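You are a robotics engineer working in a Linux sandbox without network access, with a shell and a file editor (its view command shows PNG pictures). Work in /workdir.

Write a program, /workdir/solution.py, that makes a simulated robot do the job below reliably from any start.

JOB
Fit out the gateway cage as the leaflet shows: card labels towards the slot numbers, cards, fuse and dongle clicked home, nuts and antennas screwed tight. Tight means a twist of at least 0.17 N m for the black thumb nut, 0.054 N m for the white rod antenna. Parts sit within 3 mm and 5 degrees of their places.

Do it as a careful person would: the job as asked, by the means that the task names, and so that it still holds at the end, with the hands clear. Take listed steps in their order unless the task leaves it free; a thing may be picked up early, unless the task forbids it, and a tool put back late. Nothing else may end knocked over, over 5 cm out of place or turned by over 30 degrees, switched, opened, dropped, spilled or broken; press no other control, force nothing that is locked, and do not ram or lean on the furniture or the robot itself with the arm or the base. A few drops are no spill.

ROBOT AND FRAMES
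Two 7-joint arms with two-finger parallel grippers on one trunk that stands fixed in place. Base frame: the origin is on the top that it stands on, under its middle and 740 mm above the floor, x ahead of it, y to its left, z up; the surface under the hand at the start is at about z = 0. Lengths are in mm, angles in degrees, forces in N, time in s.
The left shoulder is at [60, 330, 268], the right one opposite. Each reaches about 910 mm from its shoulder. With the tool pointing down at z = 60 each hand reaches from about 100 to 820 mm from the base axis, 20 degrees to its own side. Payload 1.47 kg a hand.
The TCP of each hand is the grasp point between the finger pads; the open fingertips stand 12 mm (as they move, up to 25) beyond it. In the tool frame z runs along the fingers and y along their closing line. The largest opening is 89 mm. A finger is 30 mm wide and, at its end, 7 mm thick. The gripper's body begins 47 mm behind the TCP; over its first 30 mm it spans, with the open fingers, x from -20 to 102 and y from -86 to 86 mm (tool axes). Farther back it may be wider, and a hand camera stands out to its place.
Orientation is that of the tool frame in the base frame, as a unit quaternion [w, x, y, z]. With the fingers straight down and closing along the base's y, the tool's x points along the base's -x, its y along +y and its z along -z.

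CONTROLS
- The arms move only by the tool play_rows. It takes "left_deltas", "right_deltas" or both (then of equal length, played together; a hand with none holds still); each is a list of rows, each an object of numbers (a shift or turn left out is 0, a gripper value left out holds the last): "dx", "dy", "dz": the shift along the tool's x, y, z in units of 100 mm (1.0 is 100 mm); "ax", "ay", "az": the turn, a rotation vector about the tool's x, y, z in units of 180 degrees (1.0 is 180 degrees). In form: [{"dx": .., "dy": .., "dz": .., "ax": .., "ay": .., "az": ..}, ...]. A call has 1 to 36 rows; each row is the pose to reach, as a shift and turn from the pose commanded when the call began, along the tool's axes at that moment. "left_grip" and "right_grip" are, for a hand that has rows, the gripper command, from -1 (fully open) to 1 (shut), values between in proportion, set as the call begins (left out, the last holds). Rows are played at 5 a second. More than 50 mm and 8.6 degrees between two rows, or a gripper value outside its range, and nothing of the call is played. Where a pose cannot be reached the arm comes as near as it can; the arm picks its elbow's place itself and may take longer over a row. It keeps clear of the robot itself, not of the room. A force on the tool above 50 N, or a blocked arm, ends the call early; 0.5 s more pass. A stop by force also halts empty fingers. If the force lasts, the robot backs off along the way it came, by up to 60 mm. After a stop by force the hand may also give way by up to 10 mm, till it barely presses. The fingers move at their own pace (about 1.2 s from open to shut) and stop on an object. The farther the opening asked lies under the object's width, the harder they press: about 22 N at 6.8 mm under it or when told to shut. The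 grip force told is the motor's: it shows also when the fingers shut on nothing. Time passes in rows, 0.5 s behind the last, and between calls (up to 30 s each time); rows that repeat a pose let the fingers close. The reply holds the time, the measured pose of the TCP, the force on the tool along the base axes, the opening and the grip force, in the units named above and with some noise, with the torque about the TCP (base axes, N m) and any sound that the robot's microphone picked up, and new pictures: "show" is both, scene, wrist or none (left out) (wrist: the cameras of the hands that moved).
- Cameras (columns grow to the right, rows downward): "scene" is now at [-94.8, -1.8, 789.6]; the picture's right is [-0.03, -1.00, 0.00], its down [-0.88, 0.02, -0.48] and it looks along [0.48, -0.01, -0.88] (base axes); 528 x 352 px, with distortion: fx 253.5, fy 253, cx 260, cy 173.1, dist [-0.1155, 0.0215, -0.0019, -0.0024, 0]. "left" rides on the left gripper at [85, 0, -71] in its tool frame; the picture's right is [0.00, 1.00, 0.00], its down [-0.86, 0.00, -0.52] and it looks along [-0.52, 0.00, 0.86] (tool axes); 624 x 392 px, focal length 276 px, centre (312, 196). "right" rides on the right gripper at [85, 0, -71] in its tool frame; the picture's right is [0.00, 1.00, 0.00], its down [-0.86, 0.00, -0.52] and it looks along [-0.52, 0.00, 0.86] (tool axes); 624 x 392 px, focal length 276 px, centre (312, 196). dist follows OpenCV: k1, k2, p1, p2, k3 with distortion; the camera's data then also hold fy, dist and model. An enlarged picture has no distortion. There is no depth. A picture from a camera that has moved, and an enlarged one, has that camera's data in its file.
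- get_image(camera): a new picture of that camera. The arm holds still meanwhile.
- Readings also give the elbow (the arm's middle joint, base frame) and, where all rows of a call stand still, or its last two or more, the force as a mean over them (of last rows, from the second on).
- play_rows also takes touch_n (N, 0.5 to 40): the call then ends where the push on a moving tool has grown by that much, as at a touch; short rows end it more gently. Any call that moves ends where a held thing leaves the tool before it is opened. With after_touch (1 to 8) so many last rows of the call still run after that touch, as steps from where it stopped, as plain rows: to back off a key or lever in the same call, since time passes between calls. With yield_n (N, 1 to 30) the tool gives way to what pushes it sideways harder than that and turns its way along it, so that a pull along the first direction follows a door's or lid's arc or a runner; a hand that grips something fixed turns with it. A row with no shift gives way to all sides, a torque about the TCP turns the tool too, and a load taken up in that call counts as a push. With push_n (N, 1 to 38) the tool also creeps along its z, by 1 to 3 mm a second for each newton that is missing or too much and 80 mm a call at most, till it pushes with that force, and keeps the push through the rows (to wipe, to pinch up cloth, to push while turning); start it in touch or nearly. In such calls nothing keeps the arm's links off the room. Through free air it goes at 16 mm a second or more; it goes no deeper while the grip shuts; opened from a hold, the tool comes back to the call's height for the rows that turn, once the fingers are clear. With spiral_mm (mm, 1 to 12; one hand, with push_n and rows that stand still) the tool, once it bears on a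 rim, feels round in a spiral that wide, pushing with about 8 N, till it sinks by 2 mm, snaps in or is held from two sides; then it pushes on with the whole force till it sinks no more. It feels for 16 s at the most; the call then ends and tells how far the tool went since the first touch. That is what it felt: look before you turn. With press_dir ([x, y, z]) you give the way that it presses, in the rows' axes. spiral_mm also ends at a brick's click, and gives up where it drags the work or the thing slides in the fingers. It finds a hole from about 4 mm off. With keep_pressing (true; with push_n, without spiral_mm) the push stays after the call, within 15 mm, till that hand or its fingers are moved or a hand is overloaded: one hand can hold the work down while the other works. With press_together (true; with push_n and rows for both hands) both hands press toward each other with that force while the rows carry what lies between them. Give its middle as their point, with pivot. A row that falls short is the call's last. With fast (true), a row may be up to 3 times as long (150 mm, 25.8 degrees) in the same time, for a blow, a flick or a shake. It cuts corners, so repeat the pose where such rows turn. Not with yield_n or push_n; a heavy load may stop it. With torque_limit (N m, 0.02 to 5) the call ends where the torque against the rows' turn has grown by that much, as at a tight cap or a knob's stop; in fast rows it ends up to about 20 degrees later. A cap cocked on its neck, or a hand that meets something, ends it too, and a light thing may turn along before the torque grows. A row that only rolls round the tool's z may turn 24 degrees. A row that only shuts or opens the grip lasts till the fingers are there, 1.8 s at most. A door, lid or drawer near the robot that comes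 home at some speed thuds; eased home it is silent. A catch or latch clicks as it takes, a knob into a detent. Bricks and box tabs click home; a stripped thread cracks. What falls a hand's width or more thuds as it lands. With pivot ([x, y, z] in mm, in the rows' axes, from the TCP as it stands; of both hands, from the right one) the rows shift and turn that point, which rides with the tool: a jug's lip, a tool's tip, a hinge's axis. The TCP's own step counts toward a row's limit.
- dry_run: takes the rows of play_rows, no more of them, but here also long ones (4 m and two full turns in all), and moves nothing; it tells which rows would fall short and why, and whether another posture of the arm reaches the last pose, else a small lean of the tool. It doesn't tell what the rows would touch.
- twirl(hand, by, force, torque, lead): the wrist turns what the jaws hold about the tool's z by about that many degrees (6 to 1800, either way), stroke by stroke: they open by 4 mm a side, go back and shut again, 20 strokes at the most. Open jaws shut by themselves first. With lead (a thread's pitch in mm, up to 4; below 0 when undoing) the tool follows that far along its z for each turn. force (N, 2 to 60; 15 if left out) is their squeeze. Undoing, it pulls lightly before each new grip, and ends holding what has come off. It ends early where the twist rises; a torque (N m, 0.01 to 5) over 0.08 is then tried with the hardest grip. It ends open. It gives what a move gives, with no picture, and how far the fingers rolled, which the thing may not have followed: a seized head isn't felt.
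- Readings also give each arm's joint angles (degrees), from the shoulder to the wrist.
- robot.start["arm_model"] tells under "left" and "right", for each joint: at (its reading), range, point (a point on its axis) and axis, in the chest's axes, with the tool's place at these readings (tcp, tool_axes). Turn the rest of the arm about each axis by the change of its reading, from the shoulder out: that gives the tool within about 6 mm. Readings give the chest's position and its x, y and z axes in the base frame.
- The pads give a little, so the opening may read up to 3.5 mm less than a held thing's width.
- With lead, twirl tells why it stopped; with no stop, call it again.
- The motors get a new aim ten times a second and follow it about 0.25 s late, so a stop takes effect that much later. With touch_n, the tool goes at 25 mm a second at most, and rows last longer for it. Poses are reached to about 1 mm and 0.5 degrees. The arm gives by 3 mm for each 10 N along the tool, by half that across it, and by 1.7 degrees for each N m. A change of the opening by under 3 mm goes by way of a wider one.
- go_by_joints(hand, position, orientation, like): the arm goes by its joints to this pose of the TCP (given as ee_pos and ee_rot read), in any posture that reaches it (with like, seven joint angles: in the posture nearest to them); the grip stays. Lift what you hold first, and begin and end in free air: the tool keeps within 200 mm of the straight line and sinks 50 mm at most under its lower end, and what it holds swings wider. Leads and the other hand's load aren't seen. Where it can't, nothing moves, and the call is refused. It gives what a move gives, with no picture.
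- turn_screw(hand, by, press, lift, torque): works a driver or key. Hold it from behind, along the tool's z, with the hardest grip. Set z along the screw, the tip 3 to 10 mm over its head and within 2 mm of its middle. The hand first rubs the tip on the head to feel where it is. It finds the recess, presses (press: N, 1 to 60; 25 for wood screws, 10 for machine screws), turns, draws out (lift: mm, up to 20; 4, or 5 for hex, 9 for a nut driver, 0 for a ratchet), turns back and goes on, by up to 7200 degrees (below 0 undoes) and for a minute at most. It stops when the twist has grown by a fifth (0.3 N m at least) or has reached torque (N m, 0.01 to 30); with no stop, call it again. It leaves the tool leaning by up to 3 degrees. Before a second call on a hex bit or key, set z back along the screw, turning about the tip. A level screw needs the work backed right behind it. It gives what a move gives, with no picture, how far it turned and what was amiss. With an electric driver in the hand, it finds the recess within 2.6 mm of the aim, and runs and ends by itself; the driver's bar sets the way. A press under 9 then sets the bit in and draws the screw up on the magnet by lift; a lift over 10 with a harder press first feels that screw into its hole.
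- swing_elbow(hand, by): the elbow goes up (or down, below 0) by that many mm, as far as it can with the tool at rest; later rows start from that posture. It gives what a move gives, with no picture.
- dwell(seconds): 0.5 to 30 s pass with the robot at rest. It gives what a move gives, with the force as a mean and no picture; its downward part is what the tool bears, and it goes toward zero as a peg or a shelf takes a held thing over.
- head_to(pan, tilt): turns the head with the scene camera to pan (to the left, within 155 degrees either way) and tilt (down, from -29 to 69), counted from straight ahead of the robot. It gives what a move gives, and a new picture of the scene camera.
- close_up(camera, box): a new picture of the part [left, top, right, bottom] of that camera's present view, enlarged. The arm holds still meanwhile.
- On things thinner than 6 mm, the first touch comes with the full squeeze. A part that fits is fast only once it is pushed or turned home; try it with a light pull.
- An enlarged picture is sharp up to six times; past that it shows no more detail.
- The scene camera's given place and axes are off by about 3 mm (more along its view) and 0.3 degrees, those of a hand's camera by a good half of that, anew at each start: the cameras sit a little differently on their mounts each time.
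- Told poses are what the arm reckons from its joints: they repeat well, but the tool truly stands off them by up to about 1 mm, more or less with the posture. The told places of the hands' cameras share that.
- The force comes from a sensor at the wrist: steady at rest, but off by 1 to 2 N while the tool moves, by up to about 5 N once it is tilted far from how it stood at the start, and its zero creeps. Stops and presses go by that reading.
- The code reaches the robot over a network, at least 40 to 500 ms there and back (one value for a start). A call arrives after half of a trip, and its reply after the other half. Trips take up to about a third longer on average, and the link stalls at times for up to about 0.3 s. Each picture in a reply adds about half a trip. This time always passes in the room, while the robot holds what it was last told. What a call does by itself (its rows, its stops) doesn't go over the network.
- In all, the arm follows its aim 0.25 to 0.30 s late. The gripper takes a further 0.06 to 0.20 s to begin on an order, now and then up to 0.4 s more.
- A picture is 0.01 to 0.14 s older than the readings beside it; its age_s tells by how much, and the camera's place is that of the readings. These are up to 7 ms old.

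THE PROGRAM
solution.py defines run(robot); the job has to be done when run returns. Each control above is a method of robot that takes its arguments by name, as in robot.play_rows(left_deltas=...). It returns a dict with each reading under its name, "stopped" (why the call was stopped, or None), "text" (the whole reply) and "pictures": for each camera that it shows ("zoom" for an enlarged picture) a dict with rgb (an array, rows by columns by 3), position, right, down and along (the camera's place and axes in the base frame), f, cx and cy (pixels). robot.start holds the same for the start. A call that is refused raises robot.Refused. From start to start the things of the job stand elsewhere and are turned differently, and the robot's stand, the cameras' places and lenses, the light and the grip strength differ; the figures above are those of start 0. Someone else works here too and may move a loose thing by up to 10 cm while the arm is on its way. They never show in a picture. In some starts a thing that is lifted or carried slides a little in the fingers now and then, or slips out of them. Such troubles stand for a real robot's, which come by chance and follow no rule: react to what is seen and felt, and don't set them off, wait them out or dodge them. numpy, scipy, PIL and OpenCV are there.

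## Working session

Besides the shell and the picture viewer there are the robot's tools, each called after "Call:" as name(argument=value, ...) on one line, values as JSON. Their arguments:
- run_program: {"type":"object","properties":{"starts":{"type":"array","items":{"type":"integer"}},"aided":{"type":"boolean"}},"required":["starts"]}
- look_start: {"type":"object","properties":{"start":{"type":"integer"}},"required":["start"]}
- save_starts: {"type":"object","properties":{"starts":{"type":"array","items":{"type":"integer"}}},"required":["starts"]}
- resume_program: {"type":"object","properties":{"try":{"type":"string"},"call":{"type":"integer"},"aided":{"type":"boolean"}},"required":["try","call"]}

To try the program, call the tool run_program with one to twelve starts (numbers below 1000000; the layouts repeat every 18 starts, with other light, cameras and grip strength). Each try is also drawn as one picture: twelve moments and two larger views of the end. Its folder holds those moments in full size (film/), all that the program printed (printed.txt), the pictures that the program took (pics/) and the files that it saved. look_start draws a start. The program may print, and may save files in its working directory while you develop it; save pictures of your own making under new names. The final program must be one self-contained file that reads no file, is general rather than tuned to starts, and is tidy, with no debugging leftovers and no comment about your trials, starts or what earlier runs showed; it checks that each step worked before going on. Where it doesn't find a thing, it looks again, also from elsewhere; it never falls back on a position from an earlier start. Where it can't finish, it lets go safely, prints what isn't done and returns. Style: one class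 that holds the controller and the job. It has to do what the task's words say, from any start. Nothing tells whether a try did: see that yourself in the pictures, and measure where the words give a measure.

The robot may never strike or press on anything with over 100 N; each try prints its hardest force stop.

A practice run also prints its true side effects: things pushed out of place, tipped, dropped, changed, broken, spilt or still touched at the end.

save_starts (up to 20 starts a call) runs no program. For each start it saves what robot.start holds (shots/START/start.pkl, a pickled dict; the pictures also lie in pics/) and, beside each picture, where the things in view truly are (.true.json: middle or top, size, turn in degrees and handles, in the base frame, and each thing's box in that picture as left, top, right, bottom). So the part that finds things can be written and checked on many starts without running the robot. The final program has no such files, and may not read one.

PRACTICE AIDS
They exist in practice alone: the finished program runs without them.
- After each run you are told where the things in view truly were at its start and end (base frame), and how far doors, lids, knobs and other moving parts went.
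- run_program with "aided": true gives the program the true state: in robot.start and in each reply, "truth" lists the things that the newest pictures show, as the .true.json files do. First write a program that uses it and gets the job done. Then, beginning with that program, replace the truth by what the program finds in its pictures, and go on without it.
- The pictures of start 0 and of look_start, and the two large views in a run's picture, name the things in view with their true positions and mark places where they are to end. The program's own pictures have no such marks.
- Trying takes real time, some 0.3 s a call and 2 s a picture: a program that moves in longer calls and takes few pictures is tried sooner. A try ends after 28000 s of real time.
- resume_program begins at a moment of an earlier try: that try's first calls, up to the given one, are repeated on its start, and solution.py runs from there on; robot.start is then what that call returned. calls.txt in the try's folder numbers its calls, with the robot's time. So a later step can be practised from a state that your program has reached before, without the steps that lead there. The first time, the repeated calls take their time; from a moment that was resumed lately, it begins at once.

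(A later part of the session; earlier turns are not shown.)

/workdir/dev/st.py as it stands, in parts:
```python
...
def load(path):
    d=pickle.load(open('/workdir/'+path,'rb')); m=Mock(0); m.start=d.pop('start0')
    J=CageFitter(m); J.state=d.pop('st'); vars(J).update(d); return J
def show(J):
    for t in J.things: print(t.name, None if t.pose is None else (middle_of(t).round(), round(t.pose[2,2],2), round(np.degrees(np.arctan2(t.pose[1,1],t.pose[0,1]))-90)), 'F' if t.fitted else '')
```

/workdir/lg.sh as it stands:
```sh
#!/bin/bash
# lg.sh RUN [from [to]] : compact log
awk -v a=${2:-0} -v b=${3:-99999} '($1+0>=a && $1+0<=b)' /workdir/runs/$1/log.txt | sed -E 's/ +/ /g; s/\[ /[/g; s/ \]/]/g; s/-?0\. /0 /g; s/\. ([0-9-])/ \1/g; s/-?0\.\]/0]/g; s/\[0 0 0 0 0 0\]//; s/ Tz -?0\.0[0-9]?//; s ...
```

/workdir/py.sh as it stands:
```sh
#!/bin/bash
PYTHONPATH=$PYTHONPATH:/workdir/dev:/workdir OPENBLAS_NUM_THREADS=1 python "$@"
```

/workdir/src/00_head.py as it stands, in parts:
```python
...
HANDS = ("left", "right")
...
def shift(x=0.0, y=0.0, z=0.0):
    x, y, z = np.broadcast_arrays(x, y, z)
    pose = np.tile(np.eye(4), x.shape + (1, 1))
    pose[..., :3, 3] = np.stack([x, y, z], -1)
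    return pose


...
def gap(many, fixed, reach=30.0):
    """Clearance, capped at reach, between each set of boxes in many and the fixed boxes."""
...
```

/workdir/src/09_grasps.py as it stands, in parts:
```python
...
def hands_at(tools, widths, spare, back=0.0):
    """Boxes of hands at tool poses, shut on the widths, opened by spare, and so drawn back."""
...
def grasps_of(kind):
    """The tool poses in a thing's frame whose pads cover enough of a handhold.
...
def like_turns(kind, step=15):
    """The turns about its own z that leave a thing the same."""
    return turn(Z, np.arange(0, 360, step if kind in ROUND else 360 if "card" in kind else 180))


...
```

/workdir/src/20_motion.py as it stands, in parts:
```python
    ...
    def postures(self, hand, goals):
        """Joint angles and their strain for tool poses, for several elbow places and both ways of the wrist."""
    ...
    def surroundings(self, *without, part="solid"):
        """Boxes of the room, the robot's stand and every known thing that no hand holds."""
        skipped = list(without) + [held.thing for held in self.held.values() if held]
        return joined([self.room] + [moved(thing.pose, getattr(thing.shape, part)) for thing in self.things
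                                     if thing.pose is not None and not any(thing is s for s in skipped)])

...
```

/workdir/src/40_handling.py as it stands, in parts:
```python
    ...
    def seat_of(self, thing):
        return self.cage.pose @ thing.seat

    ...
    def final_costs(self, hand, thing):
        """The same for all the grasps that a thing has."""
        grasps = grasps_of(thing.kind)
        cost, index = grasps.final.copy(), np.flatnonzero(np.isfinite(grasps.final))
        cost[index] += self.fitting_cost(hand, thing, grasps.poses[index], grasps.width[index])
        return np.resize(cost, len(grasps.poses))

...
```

```bash
cd /workdir; for n in 1 8 14; do echo "=== $n"; a=$(grep "SAY the dongle is fitted" runs/021_start$n/log.txt | cut -d' ' -f1); W=170 ./lg.sh 021_start$n $((a-13)) $a; done
```

```text
=== 1
908 1603 HOLD dongle score 0.98 n 24 fc 0 [0.1 0 0.3 -0.1 0.2 -0.2]
910 1604 JUDGE cage 1 merit 0.56 score 0.62 n 2433 at [336 -159.7 52.2] up 1.00 fc 0 moved [-0.1 0.4 0.6 0 0 0]
911 1605 r [0.4 0.4 0 -0.1 -0.1 0.1] {touch_n: 6} @ [386.7 -181 143.8] F [-1.1 0.2 0.4] w 9.2 27.7
912 1607 r [3.2 0 12.4 0 0 0] {touch_n: 4} @ [385.9 -180.3 138.1] F [-1.2 0.5 0.3] w 9.2 28.5 | row 6 (right hand): TOUCH 
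912 1607 OFF [-0.3 -0.6 7.2 0.2 0 0.1]
913 1614 r  {push_n: 8, spiral_mm: 3.5} @ [386.7 -179.4 132.7] F [-1 0.9 0.6] w 9.2 27.5 | row 4 (right hand): it sank and bears again, or is held from two sides [the rig
913 1614 OFF [-0.7 -0.5 1.9 -0.6 -0.3 1.6]
914 1614 r [0.5 0 1.8 0 0 0] {touch_n: 7} @ [387 -179.4 132.6] F [-2.8 -0.4 5.6] w 9.2 27.3
914 1614 OFF [-0.6 -0.5 1.9 -0.9 -0.4 1.6]
915 1616 r  {push_n: 6} @ [387 -179.4 132.6] F [-2.8 -0.5 5.4] w 9.2 28.3
915 1616 OFF [-0.6 -0.5 1.9 -0.9 -0.4 1.6]
916 1617 r  {push_n: 1} @ [386.8 -179.4 132.6] F [-1.5 0.1 0.5] w 9.2 28.0
916 1617 OFF [-0.6 -0.5 1.8 -0.7 -0.4 1.6]
917 1619 r  {g0.61} @ [386.8 -179.4 132.6] F [-1.2 0.1 0.4] w 16.8 0.1
918 1620 r [0 0 -25 0 0 0]  @ [393.9 -179.4 157.6] F [-1 0.4 0.4] w 16.8 0.0
920 1621 JUDGE dongle 1 merit 0.83 score 0.96 n 70 at [375.6 -180 104.3] up 1.00 fc 0 moved [-0.8 -0.4 1.9 -0.1 0.2 -1.2]
920 1621 SAY the dongle is fitted
920 1621 DUMP cpu 149
920 1621 PART antenna of slot 3
=== 8
868 1763 l [-7.1 -0.7 30.1 -0.1 -0.3 0.2] {touch_n: 6} @ [285.5 -37.7 141.2] F [-0.6 -0.5 -0.1] w 18.0 27.7
870 1765 HOLD dongle score 0.99 n 42 fc 0 [0 0.2 0.1 -0.1 -0.2 0.1]
872 1766 JUDGE cage 1 merit 0.65 score 0.73 n 1510 at [320 -71.3 51.8] up 1.00 fc 0 moved [0 0.2 0.2 0 0 0]
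873 1769 l [-3.4 -0.1 12.7 0 0 0] {touch_n: 4} @ [285.7 -37.1 137.6] F [-0.9 -0.4 -0.1] w 18.0 28.0 | row 5 (left hand): TOUCH 
873 1769 OFF [-0.2 -0.3 9.3 0 0 -0.4]
874 1778 l  {push_n: 8, spiral_mm: 3.5} @ [285.9 -36.8 128.1] F [-0.4 -1.6 -2.7] w 18.0 27.7 | row 4 (left hand): it sank and bears again, or is held from two sides [the 
874 1778 OFF [0 -0.3 -0.1 0 -0.6 -1.4]
875 1779 l [0 0 -0.1 0 0 0] {touch_n: 7} @ [285.8 -36.8 128.1] F [-0.4 -1 -3.3] w 18.0 28.4
875 1779 OFF [0 -0.4 -0.1 0 -0.6 -1.4]
876 1780 l  {push_n: 6} @ [286 -37 128.] F [-4.2 3.7 7.1] w 18.0 27.8
876 1780 OFF [0.2 -0.3 -0.2 -0.2 -0.7 -1.5]
877 1782 l  {push_n: 1} @ [285.9 -36.9 128.] F [-1.1 -0.3 -0.1] w 18.0 27.6
877 1782 OFF [0.1 -0.3 -0.2 0 -0.6 -1.4]
878 1783 l  {g0.41} @ [285.9 -36.9 127.9] F [-0.9 -0.6 -0.2] w 25.9 0.2
879 1785 l [0 0 -25 0 0 0]  @ [288.3 -30 151.5] F [-1.2 -0.7 0] w 25.9 0.2
881 1786 JUDGE dongle 1 merit 0.77 score 0.88 n 70 at [284.5 -42.1 101.] up 1.00 fc 0 moved [-0.6 -0.8 -1.4 -1.1 -0.8 -0.1]
881 1786 SAY the dongle is fitted
881 1786 DUMP cpu 144
881 1786 PART antenna of slot 3
=== 14
1056 1834 l [-8.7 -0.7 31 0.3 0.2 0.1] {touch_n: 6} @ [347.1 -50.8 140.8] F [1.4 -0.9 1.] w 17.9 28.0
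1058 1835 HOLD dongle score 0.99 n 42 fc 0 [0.1 0.1 -0.3 0.2 0.2 0]
1060 1836 JUDGE cage 1 merit 0.61 score 0.71 n 1634 at [304.6 -44.6 51.8] up 1.00 fc 0 moved [0 -0.1 0.2 0 0 0]
1061 1838 l [-3.3 0 12.1 0 0 0] {touch_n: 4} @ [347 -51.1 135.6] F [1.9 -1.1 1.1] w 17.9 28.0 | row 7 (left hand): TOUCH 
1061 1838 OFF [0.2 0.1 7.4 0.2 -0.3 0]
1062 1845 l  {push_n: 8, spiral_mm: 3.5} @ [347 -50.4 130] F [1.6 -1 1.7] w 17.9 27.9 | row 4 (left hand): it sank and bears again, or is held from two sides [the left to
1062 1845 OFF [0.3 0.2 1.9 0.2 -1.2 -0.5]
1063 1846 l [-0.5 0 1.9 0 0 0] {touch_n: 7} @ [347 -50.5 130] F [0.5 0.5 5.5] w 17.9 27.8
1063 1846 OFF [0.3 0.1 1.9 0.1 -1.1 -0.5]
1064 1847 l  {push_n: 6} @ [347 -50.5 130] F [0.5 0.4 5.5] w 17.9 27.6
1064 1847 OFF [0.3 0.1 1.9 0.1 -1.1 -0.4]
1065 1849 l  {push_n: 1} @ [347 -50.5 130] F [2.3 -1.5 -1.1] w 17.9 27.6
1065 1849 OFF [0.4 0.2 1.9 0.2 -1.2 -0.4]
1066 1850 l  {g0.41} @ [347 -50.3 130.9] F [1.7 -0.9 1.5] w 25.9 0.1
1067 1852 l [0 0 -25 0 0 0]  @ [345.9 -43.7 155.1] F [1.5 -1.1 1.8] w 25.9 0.1
1069 1853 JUDGE dongle 1 merit 0.87 score 1.00 n 70 at [348.4 -56.7 104.6] up 1.00 fc 0 moved [0.5 0.3 2.2 0.1 -1.2 -0.3]
1069 1853 SAY the dongle is fitted
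1069 1853 DUMP cpu 190
1069 1853 PART antenna of slot 3
```

```bash
cd /workdir; grep -h -E "^(913|914|915) " runs/021_start1/log.txt | cut -c1-600; grep -h -E "^(874) " runs/021_start8/log.txt | cut -c1-600; for n in 10 12 13 15; do echo "=== $n"; a=$(grep "SAY the fuse is fitted" runs/021_start$n/log.txt | cut -d' ' -f1);  b=$(grep "SAY the dongle is fitted" runs/021_start$n/log.txt | cut -d' ' -f1); W=600 ./lg.sh 021_start$n $((a-12)) $b | grep -E "OFF|push_n|SAY|snap" | sed -E 's/@ \[[^]]*\]//; s/\| row.*sides//; s/the (left|right) tool//' | awk '/OFF/{printf "  %s\n",$0; next}{printf "%s",substr($0,1,150)} /SAY/{print ""}'; done
```

```text
913 1614  . play r [0. 0. 0. 0. 0. 0.] {'push_n': 8, 'spiral_mm': 3.5} @ [ 386.7 -179.4  132.7] F [-1.   0.9  0.6] w 9.2 27.5 Tz -0.01 | row 4 (right hand): it sank and bears again, or is held from two sides ['the right tool went since the first touch: [0.4, 0.9, -4.0]', 'heard: snap']
913 1614   OFF [-0.7 -0.5  1.9 -0.6 -0.3  1.6]
914 1614  . play r [ 0.5 -0.   1.8 -0.   0.   0. ] {'touch_n': 7} @ [ 387.  -179.4  132.6] F [-2.8 -0.4  5.6] w 9.2 27.3 Tz 0.01 |  
914 1614   OFF [-0.6 -0.5  1.9 -0.9 -0.4  1.6]
915 1616  . play r [0. 0. 0. 0. 0. 0.] {'push_n': 6} @ [ 387.  -179.4  132.6] F [-2.8 -0.5  5.4] w 9.2 28.3 Tz 0.02 |  
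915 1616   OFF [-0.6 -0.5  1.9 -0.9 -0.4  1.6]
874 1778  . play l [0. 0. 0. 0. 0. 0.] {'push_n': 8, 'spiral_mm': 3.5} @ [285.9 -36.8 128.1] F [-0.4 -1.6 -2.7] w 18.0 27.7 Tz 0.06 | row 4 (left hand): it sank and bears again, or is held from two sides ['the left tool went since the first touch: [0.1, 0.8, -6.5]', 'heard: snap']
874 1778   OFF [-0.  -0.3 -0.1 -0.  -0.6 -1.4]
=== 10
  897 2019 OFF [0.1 0.1 6.4 0.3 0 0]
  898 2020 OFF [0.1 0 5.7 0.3 0 0]
899 2022 l  {push_n: 6}  F [-0.9 1.1 4.9] w 13.6 27.5  899 2022 OFF [-0.1 -0.3 4.7 0.1 0 0]
900 2024 l  {push_n: 12}  F [-2.3 2.7 8.9] w 13.6 27.9 | [heard: snap]  900 2024 OFF [-0.2 -0.2 0.7 0.1 0 0]
901 2026 l  {push_n: 1}  F [1.6 -1.2 1.5] w 13.6 28.0  901 2026 OFF [-0.2 -0.1 0.6 0 0 0]
905 2031 SAY the fuse is fitted
923 2068 SAY the dongle slipped out of the fingers
924 2069 SAY a move was stopped: stopped in row 1 (left hand): the held thing left the tool; the commanded pose is now the measured one
  958 2130 OFF [0.2 0.1 7.1 0.2 -0.3 0.2]
959 2137 r  {push_n: 8, spiral_mm: 3.5}  F [-1.3 -0.4 0.1] w 8.7 28.7  [ went since the first touch: [-0.1, 0.5, -3.8], heard: snap]  959 2137 OFF [0.3 -0.2 1.9 0.1 -0.1 -0.8]
  960 2138 OFF [0.3 -0.3 1.9 0.1 0.1 -0.8]
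961 2140 r  {push_n: 6}  F [-3.5 -2.5 6.2] w 8.7 28.1  961 2140 OFF [0.4 -0.3 1.9 0.1 0.1 -0.8]
962 2142 r  {push_n: 1}  F [-1.5 -0.6 0] w 8.7 27.5  962 2142 OFF [0.3 -0.3 1.9 0.1 0.1 -0.8]
966 2146 SAY the dongle doesnt sit in its place
  981 2173 OFF [0.6 -0.5 1.6 -0.2 0.1 1.2]
982 2175 r  {push_n: 6}  F [-3.9 -2.2 6.7] w 8.7 27.6  982 2175 OFF [0.5 -0.5 1.5 -0.1 0.2 1.2]
983 2177 r  {push_n: 1}  F [-1.6 -0.4 0.1] w 8.7 28.0  983 2177 OFF [0.5 -0.6 1.5 -0.2 0.1 1.2]
987 2182 SAY the dongle is fitted
=== 12
  875 1954 OFF [-0.3 0.4 6.7 -0.4 0.1 0]
  876 1956 OFF [-0.5 0.3 4.9 -0.4 0.1 0]
877 1957 r  {push_n: 6}  F [-1.8 -1.6 5.9] w 13.9 23.8  877 1957 OFF [-0.4 0.1 4.6 0 0.2 0]
878 1959 r  {push_n: 12}  F [-2.9 -2.5 9.] w 13.9 24.0 Tz 0.11 | [heard: snap]  878 1959 OFF [-0.1 0 0.6 0.1 0.1 0]
879 1961 r  {push_n: 1}  F [0.6 1 0.4] w 13.9 24.1  879 1961 OFF [-0.1 0.1 0.7 -0.1 0.1 0]
883 1966 SAY the fuse is fitted
  918 2029 OFF [0 0.3 8.5 0.1 -0.1 0.2]
919 2037 l  {push_n: 8, spiral_mm: 3.5}  F [0.2 0.5 0.4] w 18.0 23.9  [ went since the first touch: [0.4, 0.7, -4.6], heard: snap]  919 2037 OFF [0.2 0.4 2.9 -0.3 -1 -1.]
  920 2039 OFF [0.3 0.4 2.9 -0.4 -1.1 -1.]
921 2041 l  {push_n: 6}  F [-2.3 3.1 5.8] w 18.0 23.8  921 2041 OFF [0.3 0.5 2.9 -0.4 -1.1 -1.]
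922 2042 l  {push_n: 12}  F [-4.9 5.8 12.9] w 18.0 24.4  922 2042 OFF [0.4 0.6 1.9 -0.3 -1.1 -1.2]
923 2044 l  {push_n: 1}  F [-0.7 0.6 0.5] w 18.0 24.2  923 2044 OFF [0.3 0.5 1.9 -0.3 -1 -1.]
927 2049 SAY the dongle is fitted
=== 13
  922 1731 OFF [0.2 -0.6 7 0 -0.1 0]
923 1736 l  {push_n: 8, spiral_mm: 3.5}  F [0.4 -0.3 -0.1] w 13.6 27.7  [ went since the first touch: [-0.5, 0.1, -4.3], heard: snap]  923 1736 OFF [0.2 -0.5 1.7 -0.5 0.2 0]
  924 1737 OFF [0.2 -0.6 1.7 -0.3 0.2 0]
925 1738 l  {push_n: 6}  F [-3 0.2 6.4] w 13.6 27.4  925 1738 OFF [0.1 -0.7 1.4 -0.3 0.2 0]
926 1740 l  {push_n: 1}  F [-0.2 -0.4 -0.2] w 13.6 28.2  926 1740 OFF [0.2 -0.6 1.4 -0.3 0.2 0]
930 1744 SAY the fuse is fitted
  964 1795 OFF [0.1 0.2 7.6 0.1 0 0]
965 1801 l  {push_n: 8, spiral_mm: 3.5}  F [-0.2 -0.4 -0.5] w 8.7 28.1  [ went since the first touch: [-0.9, 0.7, -4.2], heard: snap]  965 1801 OFF [0.3 -0.1 1.9 -0.7 0.3 0]
  966 1802 OFF [0.3 -0.1 1.9 -0.6 0.3 0]
967 1803 l  {push_n: 6}  F [-3.2 0.7 6.7] w 8.7 27.5  967 1803 OFF [0.3 -0.1 1.9 -0.4 0.3 0]
968 1804 l  {push_n: 1}  F [0 -0.3 -0.4] w 8.7 27.5  968 1804 OFF [0.3 -0.1 1.9 -0.6 0.3 0]
972 1808 SAY the dongle doesnt sit in its place
  989 1833 OFF [-0.1 -0.2 1.9 -0.7 0.7 1.1]
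990 1834 r  {push_n: 6}  F [-1.3 -2.2 5.7] w 8.7 27.9  990 1834 OFF [0.2 -0.2 1.8 -0.7 0.7 1.1]
991 1836 r  {push_n: 1}  F [0.4 0.4 0.2] w 8.7 27.9  991 1836 OFF [0.2 -0.2 1.8 -0.7 0.7 1.1]
995 1840 SAY the dongle is fitted
=== 15
  863 1638 OFF [0.7 -0.4 7.4 0.1 0 0]
864 1643 r  {push_n: 8, spiral_mm: 3.5}  F [0.7 1.1 -0.9] w 14.0 27.8  [ went since the first touch: [0.0, -0.1, -4.8], heard: snap]  864 1643 OFF [0.6 -0.3 1.4 -0.1 -0.2 0]
  865 1644 OFF [0.6 -0.3 1.4 -0.1 -0.2 0]
866 1645 r  {push_n: 6}  F [-1.7 -2.6 7.1] w 14.0 27.5  866 1645 OFF [0.6 -0.5 1.3 -0.1 -0.2 0]
867 1647 r  {push_n: 1}  F [0.4 0.3 0.6] w 14.0 28.1  867 1647 OFF [0.7 -0.4 1.3 0 -0.2 0]
871 1651 SAY the fuse is fitted
  903 1694 OFF [-0.6 -0.3 7.2 0 0 -0.5]
904 1701 l  {push_n: 8, spiral_mm: 3.5}  F [-0.3 -0.3 0.1] w 8.8 28.0  [ went since the first touch: [-0.5, 0.3, -4.3], heard: snap]  904 1701 OFF [-0.6 -0.5 1.3 -0.5 0.5 -0.6]
  905 1702 OFF [-0.6 -0.6 1.3 -0.5 0.4 -0.6]
906 1704 l  {push_n: 6}  F [-2.3 1.2 5.3] w 8.8 27.9  906 1704 OFF [-0.6 -0.6 1.3 -0.4 0.4 -0.6]
907 1705 l  {push_n: 1}  F [-0.6 0.2 0.8] w 8.8 27.6  907 1705 OFF [-0.7 -0.5 1.3 -0.4 0.5 -0.6]
911 1709 SAY the dongle is fitted
```

```bash
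cd /workdir; for n in 1 14; do grep -B3 -E "twir" runs/021_start$n/log.txt | grep -E "twir|PICK" | sed -E 's/ +/ /g' | cut -c1-420;  grep -E "PICK (nut|ant)" runs/021_start$n/log.txt | sed -E 's/ +/ /g' | cut -c1-200; done
```

```text
734 1113 . twir l [ 28. 4. 30. 131. -2. 46. -150.] {'by': 1800, 'lead': 0.8, 'torque': 0.22100000000000003} @ [289.4 -45.7 120.4] F [-0.4 -0.2 0.6] w 35.5 0.1 Tz 0.0 | ['fingers rolled: 1080.0', 'strokes: 7']
735 1174 . twir l [ 23. 5. 36. 132. -3. 45. -149.] {'by': 1800, 'lead': 0.8, 'torque': 0.22100000000000003} @ [289.5 -45.8 117.2] F [-0.2 -0.3 0.1] w 34.5 0.0 Tz -0.02 | ['fingers rolled: 900.0', 'strokes: 6']
736 1200 . twir l [ -6. 11. 66. 131. -14. 47. -137.] {'by': 1800, 'lead': 0.8, 'torque': 0.22100000000000003} @ [289.4 -45.9 116.1] F [-0.2 0.1 0.1] w 34.5 0.0 Tz -0.01 | the twist at the wrist rose to the torque asked for ['fingers rolled: 182.0', 'strokes: 3', 'stopped: the twist at the wrist rose to the torque asked for']
801 1353 . twir l [ 42. 49. 43. 75. -34. 70. -153.] {'by': 1800, 'lead': 0.8, 'torque': 0.22100000000000003} @ [ 288.5 -274.1 119.4] F [-0.2 0.1 0.4] w 36.5 0.1 Tz 0.01 | ['fingers rolled: 1080.0', 'strokes: 7']
802 1414 . twir l [ 40. 50. 46. 76. -37. 69. -163.] {'by': 1800, 'lead': 0.8, 'torque': 0.22100000000000003} @ [ 288.7 -273.3 117.5] F [-0.1 -0.2 0.1] w 34.5 0.0 Tz 0.0 | ['fingers rolled: 910.0', 'strokes: 6']
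803 1450 . twir l [ 54. 43. 22. 77. -17. 64. -28.] {'by': 1800, 'lead': 0.8, 'torque': 0.22100000000000003} @ [ 288.7 -273.9 117.3] F [-0.3 -0.1 0.4] w 34.5 0.0 Tz -0.01 | the twist at the wrist rose to the torque asked for ['fingers rolled: 268.0', 'strokes: 4', 'stopped: the twist at the wrist rose to the torque asked for']
972 1751 . twir l [ 17. 34. 49. 96. -28. 63. -171.] {'by': 1800, 'lead': 0.7, 'torque': 0.0702} @ [ 375.6 -156.5 157.1] F [ 0.3 -0.5 0.1] w 19.5 0.0 Tz 0.0 | ['fingers rolled: 1100.0', 'strokes: 7']
973 1811 . twir l [ 16. 36. 52. 95. -30. 65. -170.] {'by': 1800, 'lead': 0.7, 'torque': 0.0702} @ [ 376.1 -156.1 154.7] F [ 0.1 -0.6 -0.2] w 19.5 0.2 Tz 0.0 | ['fingers rolled: 900.0', 'strokes: 6']
974 1835 . twir l [ 26. 30. 38. 96. -20. 62. -94.] {'by': 1800, 'lead': 0.7, 'torque': 0.0702} @ [ 376.1 -156.4 154.4] F [ 0.1 -0.6 0. ] w 19.5 0.2 Tz 0.0 | the twist at the wrist rose to the torque asked for ['fingers rolled: 132.0', 'strokes: 3', 'stopped: the twist at the wrist rose to the torque asked for']
1033 1977 . twir l [ 38. 49. 41. 67. -31. 74. -159.] {'by': 1800, 'lead': 0.7, 'torque': 0.0702} @ [ 375.5 -253.1 156.7] F [ 0.1 -0.4 0.2] w 19.5 0.0 Tz 0.01 | ['fingers rolled: 1090.0', 'strokes: 7']
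1034 2037 . twir l [ 37. 50. 42. 66. -32. 75. -159.] {'by': 1800, 'lead': 0.7, 'torque': 0.0702} @ [ 375.3 -252.3 155.5] F [ 0.3 -0.6 0. ] w 19.5 0.1 Tz -0.01 | ['fingers rolled: 900.0', 'strokes: 6']
1035 2061 . twir l [ 43. 46. 30. 67. -22. 72. -89.] {'by': 1800, 'lead': 0.7, 'torque': 0.0702} @ [ 376.5 -251.8 155.3] F [ 0.3 -0.3 -0.2] w 19.5 0.1 Tz 0.01 | the twist at the wrist rose to the torque asked for ['fingers rolled: 132.0', 'strokes: 3', 'stopped: the twist at the wrist rose to the torque asked for']
685 983 PICK nut 1 80 left cost 25 w 23.7 37.7 [0. 0. 6.] [ 0. 0. -1.] [ 71.6 6.8 0. 147.7 1.3 25.4 -7.9]
722 1032 PICK nut 1 80 left cost 18 w 23.7 37.7 [ 0. -0. 4.] [ 0. -0. -1.] [ 58.5 3. 0. 132.3 0.4 44.5 28.5]
748 1214 PICK nut 2 80 left cost 28 w 23.7 37.7 [ 0. -0. 9.5] [ 0. -0. -1.] [ 65.1 10.1 0. 142.2 0.1 27.8 -101.8]
788 1270 PICK nut 2 80 left cost 18 w 23.7 37.7 [ 0. -0. 4.] [ 0. -0. -1.] [69.4 41. 0. 75.8 -0.5 63.7 10.2]
926 1628 PICK antenna of slot 3 40 right cost 63 w 12.6 26.6 [-0. 0. 47.] [ 0. -0. -1.] [-20.5 -30.5 0. 173.3 -0.3 37.3 84.8]
961 1671 PICK antenna of slot 3 80 left cost 15 w 12.6 26.6 [-0. -0. 47.] [ 0. 0. -1.] [57. 24.5 0. 96.1 0.1 59.3 11.9]
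985 1848 PICK antenna of slot 7 80 right cost 77 w 12.6 26.6 [-0. 0. 47.] [ 0. -0. -1.] [ 17.5 -38.7 -35. 174. -31.2 43.9 147.5]
1022 1898 PICK antenna of slot 7 80 left cost 15 w 12.6 26.6 [-0. -0. 47.] [ 0. 0. -1.] [61.7 42.9 0. 66.6 -0.4 70.4 16.8]
801 1234 . twir r [ 42. 2. 24. 134. -1. 45. 150.] {'by': 1800, 'lead': 0.8, 'torque': 0.22100000000000003} @ [235. 58.1 119. ] F [-0.6 -0.6 0.2] w 36.5 0.1 Tz 0.01 | ['fingers rolled: 1160.0', 'strokes: 7']
802 1296 . twir r [ 38. 2. 28. 135. -0. 45. 149.] {'by': 1800, 'lead': 0.8, 'torque': 0.22100000000000003} @ [235.5 56.8 116.4] F [-0.3 -0.9 0.2] w 34.6 0.0 Tz 0.01 | ['fingers rolled: 900.0', 'strokes: 6']
803 1320 . twir r [ 35. 2. 31. 134. -0. 45. 40.] {'by': 1800, 'lead': 0.8, 'torque': 0.22100000000000003} @ [235.1 57.9 116.5] F [-0.1 -0.8 0.5] w 34.6 0.1 Tz 0.0 | the twist at the wrist rose to the torque asked for ['fingers rolled: 121.0', 'strokes: 3', 'stopped: the twist at the wrist rose to the torque asked for']
962 1608 . twir l [ 18. 34. 56. 106. -33. 58. -170.] {'by': 1800, 'lead': 0.8, 'torque': 0.22100000000000003} @ [ 283.5 -166.2 119.8] F [ 1.1 -0.9 0.5] w 35.5 0.0 Tz -0.02 | ['fingers rolled: 1170.0', 'strokes: 7']
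963 1669 . twir l [ 16. 36. 58. 106. -35. 59. -169.] {'by': 1800, 'lead': 0.8, 'torque': 0.22100000000000003} @ [ 283. -166.2 118.6] F [ 1.3 -0.7 0.2] w 35.8 0.1 Tz -0.02 | ['fingers rolled: 900.0', 'strokes: 6']
964 1695 . twir l [ 22. 31. 50. 107. -29. 56. -128.] {'by': 1800, 'lead': 0.8, 'torque': 0.22100000000000003} @ [ 282.5 -166.1 118. ] F [ 1.4 -0.6 0.6] w 35.5 0.2 Tz -0.02 | the twist at the wrist rose to the torque asked for ['fingers rolled: 139.0', 'strokes: 3', 'stopped: the twist at the wrist rose to the torque asked for']
1125 1992 . twir r [ 18. -7. 28. 137. 5. 49. 156.] {'by': 1800, 'lead': 0.7, 'torque': 0.0702} @ [342.8 -34. 155.6] F [-0.1 -0.5 1.1] w 19.5 0.0 Tz 0.02 | ['fingers rolled: 1160.0', 'strokes: 7']
1126 2053 . twir r [ 14. -7. 32. 137. 6. 48. 156.] {'by': 1800, 'lead': 0.7, 'torque': 0.0702} @ [343.2 -33.9 152.6] F [-0.5 -0.5 0.9] w 19.5 0.1 Tz 0.02 | ['fingers rolled: 900.0', 'strokes: 6']
1127 2075 . twir r [ 20. -7. 26. 137. 4. 48. 71.] {'by': 1800, 'lead': 0.7, 'torque': 0.0702} @ [342.9 -33.5 152.1] F [-0.7 -0.3 1.1] w 19.5 0.0 Tz 0.03 | the twist at the wrist rose to the torque asked for ['fingers rolled: 84.0', 'strokes: 3', 'stopped: the twist at the wrist rose to the torque asked for']
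1186 2221 . twir l [ 11. 29. 53. 104. -26. 60. -175.] {'by': 1800, 'lead': 0.7, 'torque': 0.0702} @ [ 363.6 -126.4 155.3] F [ 1.5 -1. 0.7] w 19.5 0.1 Tz 0.0 | ['fingers rolled: 1130.0', 'strokes: 7']
1187 2281 . twir l [ 10. 29. 54. 105. -27. 59. -174.] {'by': 1800, 'lead': 0.7, 'torque': 0.0702} @ [ 363.2 -126.3 153.4] F [ 1.4 -1. 0.4] w 19.5 0.1 Tz -0.01 | ['fingers rolled: 900.0', 'strokes: 6']
1188 2305 . twir l [ 26. 22. 34. 106. -15. 56. -65.] {'by': 1800, 'lead': 0.7, 'torque': 0.0702} @ [ 363.2 -126.1 152.9] F [ 1.5 -1. 0.5] w 19.5 0.0 Tz 0.0 | the twist at the wrist rose to the torque asked for ['fingers rolled: 108.0', 'strokes: 3', 'stopped: the twist at the wrist rose to the torque asked for']
749 1088 PICK nut 1 75 right cost 42 w 23.7 37.7 [ 0. 0. 11.] [ 0. 0. -1.] [ 77.4 50.3 0. 74.8 -1.1 54.8 -139.4]
789 1151 PICK nut 1 80 right cost 19 w 23.7 37.7 [ 0. -0. 4.] [ 0. -0. -1.] [ 65.6 1.3 0. 134. 0.1 46.1 -111.7]
913 1471 PICK nut 2 80 left cost 19 w 23.7 37.7 [ 0. -0. 6.] [ 0. -0. -1.] [47.6 43.5 0. 87.9 -0.4 48.3 92.9]
951 1526 PICK nut 2 80 left cost 18 w 23.7 37.7 [ 0. -0. 4.] [ 0. -0. -1.] [ 66.2 20.3 0. 109. -1.4 50. 79.8]
1076 1862 PICK antenna of slot 3 80 left cost 15 w 12.6 26.6 [ 0. 0. 47.] [ 0. -0. -1.] [ 69.1 41.7 0. 83. 0.1 55.1 -25.2]
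1115 1917 PICK antenna of slot 3 80 right cost 13 w 12.6 26.6 [ 0. 0. 47.] [ 0. -0. -1.] [ 46.3 -6.1 0. 135.9 -0. 50.2 -101.1]
1137 2087 PICK antenna of slot 7 80 left cost 16 w 12.6 26.6 [-0. 0. 47.] [ 0. -0. -1.] [70.7 52.9 0. 63.4 0. 63.6 85.7]
1175 2140 PICK antenna of slot 7 80 left cost 14 w 12.6 26.6 [-0. -0. 47.] [ 0. 0. -1.] [ 56.4 18.6 0. 104.9 -0.1 56.3 38.6]
```

```bash
cd /workdir; W=200 ./lg.sh 021_start11 745 800
```

```text
746 1088 JUDGE lock bar 1 merit 0.91 score 0.96 n 184 at [244.8 -18 84.6] up 1.00 fc 0 moved [0.2 0.1 -0.4 0 -0.1 -0.1]
746 1088 SAY the lock bar is fitted
746 1088 DUMP cpu 131
746 1088 PART nut 1
747 1089 . go_b l [56 -10 4 136 -3 66 -124.]  @ [240.5 36.6 167.8] F [0.8 0.2 -0.2] w 22.4 0.1
748 1090 . go_b l [66 -15 3 145 -6 78 -135.]  @ [169.1 116.6 148.5] F [0.8 0.4 -0.5] w 22.4 0.1
751 1094 . go_b l [17 -5 0 135 11 88 -118.]  @ [283.5 215 166.2] F [0.3 0.5 0.1] w 22.4 0.0
752 1095 . go_b l [10 -1 -8 136 16 90 -120]  @ [291.5 252 155.7] F [0 0.4 0.1] w 22.4 0.1
754 1096 JUDGE nut 1 2 merit 0.87 score 0.91 n 223 at [147.9 199.1 9.1] up 1.00 fc 0 moved [-0.2 -0.4 -0.6 -0.3 0.2 0]
754 1096 PICK nut 1 867 right cost 225 w 23.7 37.7 [-7.8 -4.5 9.] [-0.2 -0.1 -1.] [77.1 35.3 0 100.2 12.2 56.4 -140.6]
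755 1106 . go_b l [8 -32 0 72 0 115 -60]  @ [281.8 298.8 664.8] F [0.8 -0.4 0.2] w 22.4 0.0
756 1108 r  {g0.15} @ [262.1 -423.8 665.3] F [-0.1 0.2 0.7] w 37.2 0.1
757 1110 . go_b r [47 10 3 87 7 84 -113.]  @ [378.3 86.2 333.4] F [-0.2 0.3 0.6] w 37.2 0.1
758 1112 . go_b r [75 26 2 93 10 73 -137.]  @ [153.3 202.4 159.6] F [-0.2 0 0.4] w 37.2 0.0
759 1118 r [-24.3 2.8 89.8 0.1 0 -0.1] {touch_n: 8} @ [152.7 204.1 66.7] F [-0.2 0 0.5] w 37.2 0.0
761 1118 JUDGE nut 1 3 merit 0.88 score 0.91 n 330 at [148 199.1 9.2] up 1.00 fc 0 moved [0.2 0.2 0.1 0.6 -0.1 0]
761 1118 JUDGE nut 1 1 merit 0.85 score 0.94 n 107 at [148.1 199.1 9.4] up 1.00 fc 0 moved [0 0.1 0.2 0.2 0.2 0]
762 1120 r [0.4 -1.3 8 -0.6 -0.4 -0.3] {touch_n: 8} @ [151.6 202 59.1] F [-0.1 0.2 0.6] w 37.2 0.1
763 1122 r [0.4 -0.2 27.1 -0.2 -0.1 0.3] {touch_n: 5} @ [145.4 197.8 33.4] F [0 0 0.5] w 37.2 0.1
764 1124 r  {g1.0} @ [145.4 197.7 33.3] F [0 0.1 0.4] w 23.2 26.1
765 1126 r [5.1 -0.2 -19.3 0 0 0] {touch_n: 4} @ [145.4 197.6 53.5] F [0 -0.1 0.4] w 23.2 25.9
766 1127 r [5 -0.1 -19.2 0 0 0] {touch_n: 30} @ [144.8 197.5 73.1] F [-0.3 0.2 0.2] w 23.2 25.7
767 1129 r [21.6 -0.7 -82.1 0 0 0]  @ [145.1 197.6 158.5] F [-0.1 0 0.6] w 23.2 26.0
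769 1130 HOLD nut 1 score 0.93 n 77 fc 0 [-0.1 0.1 0 0 1.6 -0.7]
769 1130 SAY the nut 1 has to be grasped anew
770 1134 . go_b r [32 4 0 125 18 52 -99.]  @ [434.1 -51.6 158.6] F [-0.1 0.3 0.6] w 23.2 25.2
771 1140 r [-27.4 0.4 112.2 0 0 0] {touch_n: 5} @ [435 -53.1 42.6] F [-0.4 0.2 0.7] w 23.2 25.9
772 1142 r [-4.1 0 24.2 0 0 0] {touch_n: 3} @ [434.6 -52.6 33.5] F [-0.5 0 0.8] w 23.2 26.2 | row 9 (right hand): TOUCH 
773 1144 r  {g0.28} @ [434.6 -52.6 33.4] F [-0.1 0.1 0.6] w 31.2 0.1
774 1146 r [0 0 -35 0 0 0]  @ [438.4 -59.7 67.5] F [0.1 0.2 0.5] w 31.2 0.0
775 1147 r [20.1 -0.3 -82.2 0 0 0]  @ [438.1 -59.4 152.5] F [-0.3 0.4 0.5] w 31.2 0.0
775 1147 DUMP cpu 140
775 1147 PART nut 1
776 1149 . go_b r [37 0 8 131 -11 47 -98.]  @ [392.8 -30.5 148.8] F [-0.1 0.3 0.5] w 31.2 0.1
779 1152 . go_b r [32 28 2 92 7 76 -54.]  @ [481.5 -18.2 145.7] F [-0.5 -0.2 0.2] w 31.2 0.1
781 1153 JUDGE nut 1 2 merit 0.86 score 0.90 n 227 at [436 -55.5 8.] up 1.00 fc 0 moved [0 -0.4 -1.4 0 0.6 0]
781 1153 PICK nut 1 880 left cost 219 w 23.7 37.7 [0 0 6.] [0 0 -1.] [45.8 29.8 0 111.5 -0.7 39.3 -28.6]
782 1160 . go_b r [-23 -32 -1 72 -1 115 -54.]  @ [261.1 -424.4 665.7] F [-0.1 0.2 0.4] w 31.2 0.0
783 1162 l  {g0.15} @ [281 299.3 664.8] F [1 -0.4 0] w 37.2 0.0
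784 1164 . go_b l [47 18 -1 106 0 58 -29.]  @ [436 -56.5 159.9] F [0.4 -0.6 0] w 37.2 0.1
785 1168 l [1.4 -0.2 95.5 0.1 0.2 -0.1] {touch_n: 8} @ [435.6 -56.2 64.8] F [0.6 0 0] w 37.2 0.1
787 1170 JUDGE nut 1 3 merit 0.90 score 0.92 n 325 at [435.9 -55.2 8.4] up 1.00 fc 0 moved [-0.3 -0.1 0.4 -0.1 0.1 0]
787 1170 JUDGE nut 1 1 merit 0.89 score 0.98 n 107 at [436 -55.3 8.9] up 1.00 fc 0 moved [0.1 0 0.5 0 0 0]
788 1171 l [-0.5 0 7.2 -0.3 -0.3 -0.1] {touch_n: 8} @ [436.1 -56 57.2] F [0.7 -0.2 -0.1] w 37.2 0.1
789 1173 l [0.1 -0.1 26.9 0 0.1 0.5] {touch_n: 5} @ [436.2 -55.7 30.1] F [0.6 -0.4 0.1] w 37.2 0.0
790 1175 l  {g1.0} @ [435.9 -55.9 29.8] F [0.6 -0.6 -0.3] w 23.2 25.2
791 1176 l [-0.3 0.1 -20 0 0 0] {touch_n: 4} @ [435.8 -55.4 50.8] F [0.5 0 0] w 22.8 26.0
792 1178 l [0.2 0.1 -19 0.1 0.1 0] {touch_n: 30} @ [436.2 -55.8 69.5] F [0.7 -0.3 0] w 22.8 25.9
793 1180 l [-1.3 0.3 -85.6 0 0 0]  @ [435.5 -55.3 155.2] F [0.6 -0.1 -0.1] w 22.8 25.5
795 1181 HOLD nut 1 score 0.96 n 80 fc 0 [0 -0.5 -0.8 0.1 2 0.1]
795 1181 SAY the nut 1 has to be grasped anew
796 1183 . go_b l [36 13 2 107 -1 59 -24.]  @ [476.1 2.1 186.2] F [1 -0.1 0.1] w 22.8 26.5
797 1186 . go_b l [0 0 -9 130 0 52 6.]  @ [487.1 393.2 154.1] F [0.6 -0.4 0.1] w 22.8 25.8
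798 1192 l [3.5 -0.2 114.9 0 0 0] {touch_n: 5} @ [487 393.2 39.3] F [0.7 -0.3 -0.2] w 22.8 25.5
799 1194 l [0.9 0 25.2 0 0 0] {touch_n: 3} @ [487 393.3 29.9] F [0.5 -0.4 0.7] w 22.8 26.4 | row 9 (left hand): TOUCH 
800 1195 l  {g0.28} @ [487 393.3 29.8] F [0.6 -0.4 0] w 32.0 0.0
```

```bash
cd /workdir; cat dev/st.py dev/why.py; cat src/00_head.py | sed -n 100,191p
```

```text
import sys,pickle,time
sys.path.insert(0,'/workdir'); sys.path.insert(0,'/workdir/dev')
from mock2 import *
def load(path):
    d=pickle.load(open('/workdir/'+path,'rb')); m=Mock(0); m.start=d.pop('start0')
    J=CageFitter(m); J.state=d.pop('st'); vars(J).update(d); return J
def show(J):
    for t in J.things: print(t.name, None if t.pose is None else (middle_of(t).round(), round(t.pose[2,2],2), round(np.degrees(np.arctan2(t.pose[1,1],t.pose[0,1]))-90)), 'F' if t.fitted else '')
import sys; sys.path.insert(0,'/workdir/dev')
from st import *
def why(J,t):
    G=grasps_of(t.kind); tools=t.pose@G.poses; i=np.flatnonzero(slant(tools)<62)
    room=gap(hands_at(tools[i],G.width[i],6,25),J.surroundings(t),5); j=i[room>.7]
    print(t.name,middle_of(t).round(),'z',t.pose[:3,2].round(2),'y',t.pose[:3,1].round(2),'slant ok',len(i),'free',len(j),np.unique(G.width[j],return_counts=True))
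    for h in HANDS:
      for w in np.unique(G.width[j]):
        k=j[G.width[j]==w][::3]; out=[]
        for dz in (0,130):
            q,c=J.postures(h,shift(z=dz)@tools[k]); ok=np.isfinite(c)
            l,hh=J.leeway(h,q[ok][:2000],hand_boxes(45),J.airspace(h,PARKED[OTHER[h]])) if ok.any() else (np.array([-99]),)*2
            out.append((int(ok.any(1).sum()),int(l.max()),int(hh.max()),int(((l>0)&(hh>8)).sum())))
        print('  ',h,w,out)
if __name__=='__main__':
    for n,k in ((2,5),(6,4),(15,3),(15,7)):
        J=setup(n); why(J,J.steps[k]); print(J.table, RM[n][2][:2,3])
def grown(solid, margin):
    return solid + np.reshape(margin, (-1, 1)) * [0, 0, 0, 0, 1]


def joined(solids):
    return np.concatenate(list(solids) or [boxes()], -3)


def gap(many, fixed, reach=30.0):
    """Clearance, capped at reach, between each set of boxes in many and the fixed boxes."""
    fixed = np.broadcast_to(fixed, (len(many),) + fixed.shape[-3:])
    wide_a, wide_b = (dot(abs(s[..., :3]), s[..., None, :, 4]) for s in (many, fixed))
    near = True
    for axis in (X, Y, Z):
        offset = abs(many[:, :, None, axis, 3] - fixed[:, None, :, axis, 3])
        near = near & (offset < wide_a[:, :, None, axis] + wide_b[:, None, :, axis] + reach)
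    which, i, j = np.nonzero(near)
    a, b = many[which, i], fixed[which, j]
    relative = np.swapaxes(a[..., :3], 1, 2) @ np.concatenate([b[..., :3], b[..., 3:4] - a[..., 3:4]], -1)
    r, t, half_a, half_b = relative[..., :3], relative[..., 3], a[..., 4], b[..., 4]
    size, nxt, prv = abs(r), [1, 2, 0], [2, 0, 1]
    faces_a = abs(t) - half_a - dot(size, half_b[:, None])
    faces_b = abs((t[:, None] @ r)[:, 0]) - half_b - (half_a[:, None] @ size)[:, 0]
    edges = (abs(t[:, prv, None] * r[:, nxt] - t[:, nxt, None] * r[:, prv])
             - half_a[:, nxt, None] * size[:, prv] - half_a[:, prv, None] * size[:, nxt]
             - half_b[:, None, nxt] * size[..., prv] - half_b[:, None, prv] * size[..., nxt])
    edges = np.where(size < 0.999, edges / np.sqrt(np.maximum(1 - r * r, 1e-6)), -np.inf)
    out = np.full(len(many), float(reach))
    np.minimum.at(out, which, np.concatenate([faces_a, faces_b, edges.reshape(-1, 9)], 1).max(1))
    return out


def free_share(eye, points, solid):
    """The share of the way from the eye to each of the points that lies before the first box."""
    axes = np.swapaxes(solid[..., :3], 1, 2)
    start = dot(axes, (eye - solid[..., 3])[:, None]).T.astype(np.float32)
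    half = solid[..., 4].T.astype(np.float32)
    rays = (points - eye).astype(np.float32)
    enter, leave = 0.0, 1.0
    for axis in (X, Y, Z):
        pace = 1 / (rays @ axes[:, axis].T.astype(np.float32) + np.float32(1e-12))
        middle, spread = -start[axis] * pace, half[axis] * abs(pace)
        enter, leave = np.maximum(enter, middle - spread), np.minimum(leave, middle + spread)
    return np.where(enter < leave, enter, 1).min(-1, initial=1)


def hidden(eye, points, solid):
    return free_share(eye, points, solid) < 1


# ---------------------------------------------------------------- the robot's own shape

JOINT_AXES = (Z, Y, Z, Y, Z, Y, Z)
JOINT_OFFSETS = np.array([[0, 0, 0], [0, 0, 0], [0, 0, 293], [52.5, 0, 0],
                          [-77.5, 0, 342.5], [0, 0, 0], [-76, 0, 97]])
FLANGE_TO_TCP = shift(z=149.8) @ turn(Z, 180)
RIGHT_LINKS = (boxes((-50, 50, -52, 118, -60, 50)),
               boxes((-48, 48, -46, 118, 0, 155), (-48, 48, -46, 46, 155, 225)),
               boxes((-48, 100, -48, 70, -75, 48)),
               boxes((-100, 45, -102, 48, -45, 60), (-120, -20, -102, 48, 60, 155), (-122, -33, -45, 45, 155, 230)),
               boxes((-42, 42, -86, 46, -120, 42)),
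               boxes((-116, 40, -45, 55, -45, 45), (-116, -36, -40, 40, 45, 97)))
LINKS = {"right": RIGHT_LINKS,
         "left": [moved(shift(y=-2 * link[:, Y, 3]), link[:, None])[:, 0] for link in RIGHT_LINKS]}
COLUMN = boxes((-50, 50, -50, 50, -268, -60), (-62, 62, -62, 62, -268, -255), (-125, -50, -35, 35, -268, -200))
MAST = boxes((-130, 30, -40, 40, 0, 900), (-52, 52, -52, 52, 0, 90), (-40, 72, -36, 36, 90, 200))
PARKED = {"left": np.array([8.0, -32, 0, 72, 0, 115, 0]), "right": np.array([-25.0, -32, 0, 72, 0, 115, 0])}
HAND_CAMERA = shift(85, 0, -71) @ turn(Y, -31.15) @ turn(Z, 90)
WIDE_OPEN, EMPTY = 89.0, 0.8
CLUTTER = boxes((-100, 900, -1200, 1200, 0, 105))
CRUISE = 125.0


def fingertip(opening):
    """How far the fingertips stand beyond the TCP; the fingers swing on 55 mm links."""
    return np.sqrt(55.0 ** 2 - (opening / 2 - 9) ** 2) - 30.5


def finger_boxes(opening):
    y, tip = opening / 2, fingertip(opening)
    one = boxes((-15.5, 15.5, y, y + 7, tip - 42, tip), (-9, 9, y + 7, y + 14, tip - 42, tip - 9),
                (-16, 16, y + 2, y + 20, tip - 66, tip - 39), (-10, 10, y + 18, y + 34, -80, tip - 45),
                (-10, 10, y + 30, min(53 + 0.43 * opening, 87), -80, tip - 52 - 0.1 * opening))
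    return joined([one, moved(turn(Z, 180), one)])


def hand_boxes(opening):
    return joined([finger_boxes(opening),
                   boxes((-27, 27, -53, 53, -80, -47), (-38, 38, -52, 52, -150, -80),
                         (-62, -35, -22, 22, -122, -79), (70, 112, -15, 15, -101, -63),
                         (35, 90, -8, 8, -130, -85))])
```

```bash
cd /workdir; cat > /tmp/t.py <<'E'
from st import *
np.set_printoptions(precision=1,suppress=True,linewidth=200)
J=load('runs/021_start11/state0775.pkl'); show(J)
t=J.steps[10]; print(J.seat_of(t)[:3,3], J.arms['left'].shoulder,J.arms['right'].shoulder, J.table)
G=grasps_of('nut'); i=np.flatnonzero(np.isfinite(G.final))
tools=J.seat_of(t)@like_turns('nut',45)[:,None]@G.poses[i]
print(np.array([gap(hands_at(x,G.width[i],7),J.surroundings(t),4) for x in tools]))
for h in HANDS:
    print(h,J.final_costs(h,t).min())
    q,c=J.postures(h,tools[:,0]); print(c.min(-1)); q,c=J.postures(h,shift(z=110)@tools[:,0]); print(c.min(-1))
E
./py.sh /tmp/t.py
```

```text
cage (array([247.,  29.,  52.]), np.float64(1.0), -3) 
tray (array([ 306., -295.,   17.]), np.float64(1.0), -90) 
tray (array([305., 276.,  17.]), np.float64(1.0), -90) 
fan None F
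filter None F
green card of slot 2 None F
red card of slot 1 None F
black card of slot 4 None F
yellow card of slot 3 None F
orange card of slot 7 None F
blue card of slot 6 None F
green card of slot 5 None F
lock bar None F
nut 1 (array([436., -55.,   9.]), np.float64(1.0), -90) 
nut 2 (array([ 75., 147.,  10.]), np.float64(1.0), -106) 
fuse (array([  28., -223.,   17.]), np.float64(1.0), -250) 
dongle (array([ 236., -319.,   26.]), np.float64(1.0), -87) 
antenna of slot 3 (array([ 236., -215.,   34.]), np.float64(1.0), -180) 
antenna of slot 7 (array([ 236., -265.,   35.]), np.float64(1.0), -86) 
[130.2 -11.7  89.1] [ 59.9 330.  268. ] [  59.9 -330.   268. ] [[-104. -696.]
 [ 688.  688.]]
[[  0.5  -1.   -2.5  -4.5  -6.5  -7.9  -7.9 -15.5 -17.  -18.5 -20.5 -22.5 -25.5 -28.5]
 [ -0.2  -1.   -2.5  -4.5  -5.5  -7.8  -7.8  -0.2  -0.2  -1.5  -3.5  -5.5  -7.8  -7.8]
 [-11.4 -11.4 -11.4 -11.4 -11.4 -11.4 -11.4 -11.4 -11.4 -11.4 -11.4 -11.4 -11.4 -11.4]
 [ -7.7  -7.7  -7.7  -7.7  -7.7  -8.5  -8.8  -2.3  -2.3  -2.5  -3.5  -5.5  -8.5  -8.8]
 [-15.5 -17.  -18.5 -20.5 -22.5 -25.5 -28.5   0.5  -1.   -2.5  -4.5  -6.5  -7.9  -7.9]
 [ -0.2  -0.2  -1.5  -3.5  -5.5  -7.8  -7.8  -0.2  -1.   -2.5  -4.5  -5.5  -7.8  -7.8]
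 [-11.4 -11.4 -11.4 -11.4 -11.4 -11.4 -11.4 -11.4 -11.4 -11.4 -11.4 -11.4 -11.4 -11.4]
 [ -2.3  -2.3  -2.5  -3.5  -5.5  -8.5  -8.8  -7.7  -7.7  -7.7  -7.7  -7.7  -8.5  -8.8]]
left inf
[ 3.5  3.5 13.4  5.1  3.5  3.5  3.5  3.5]
[0.  0.  8.7 1.7 0.  0.  0.  0. ]
right inf
[ 7.7  7.7  7.7  7.7  7.7  7.7 19.3  7.7]
[ 0.2  0.2  0.2  0.2  0.2  0.6 10.5  0.2]
```

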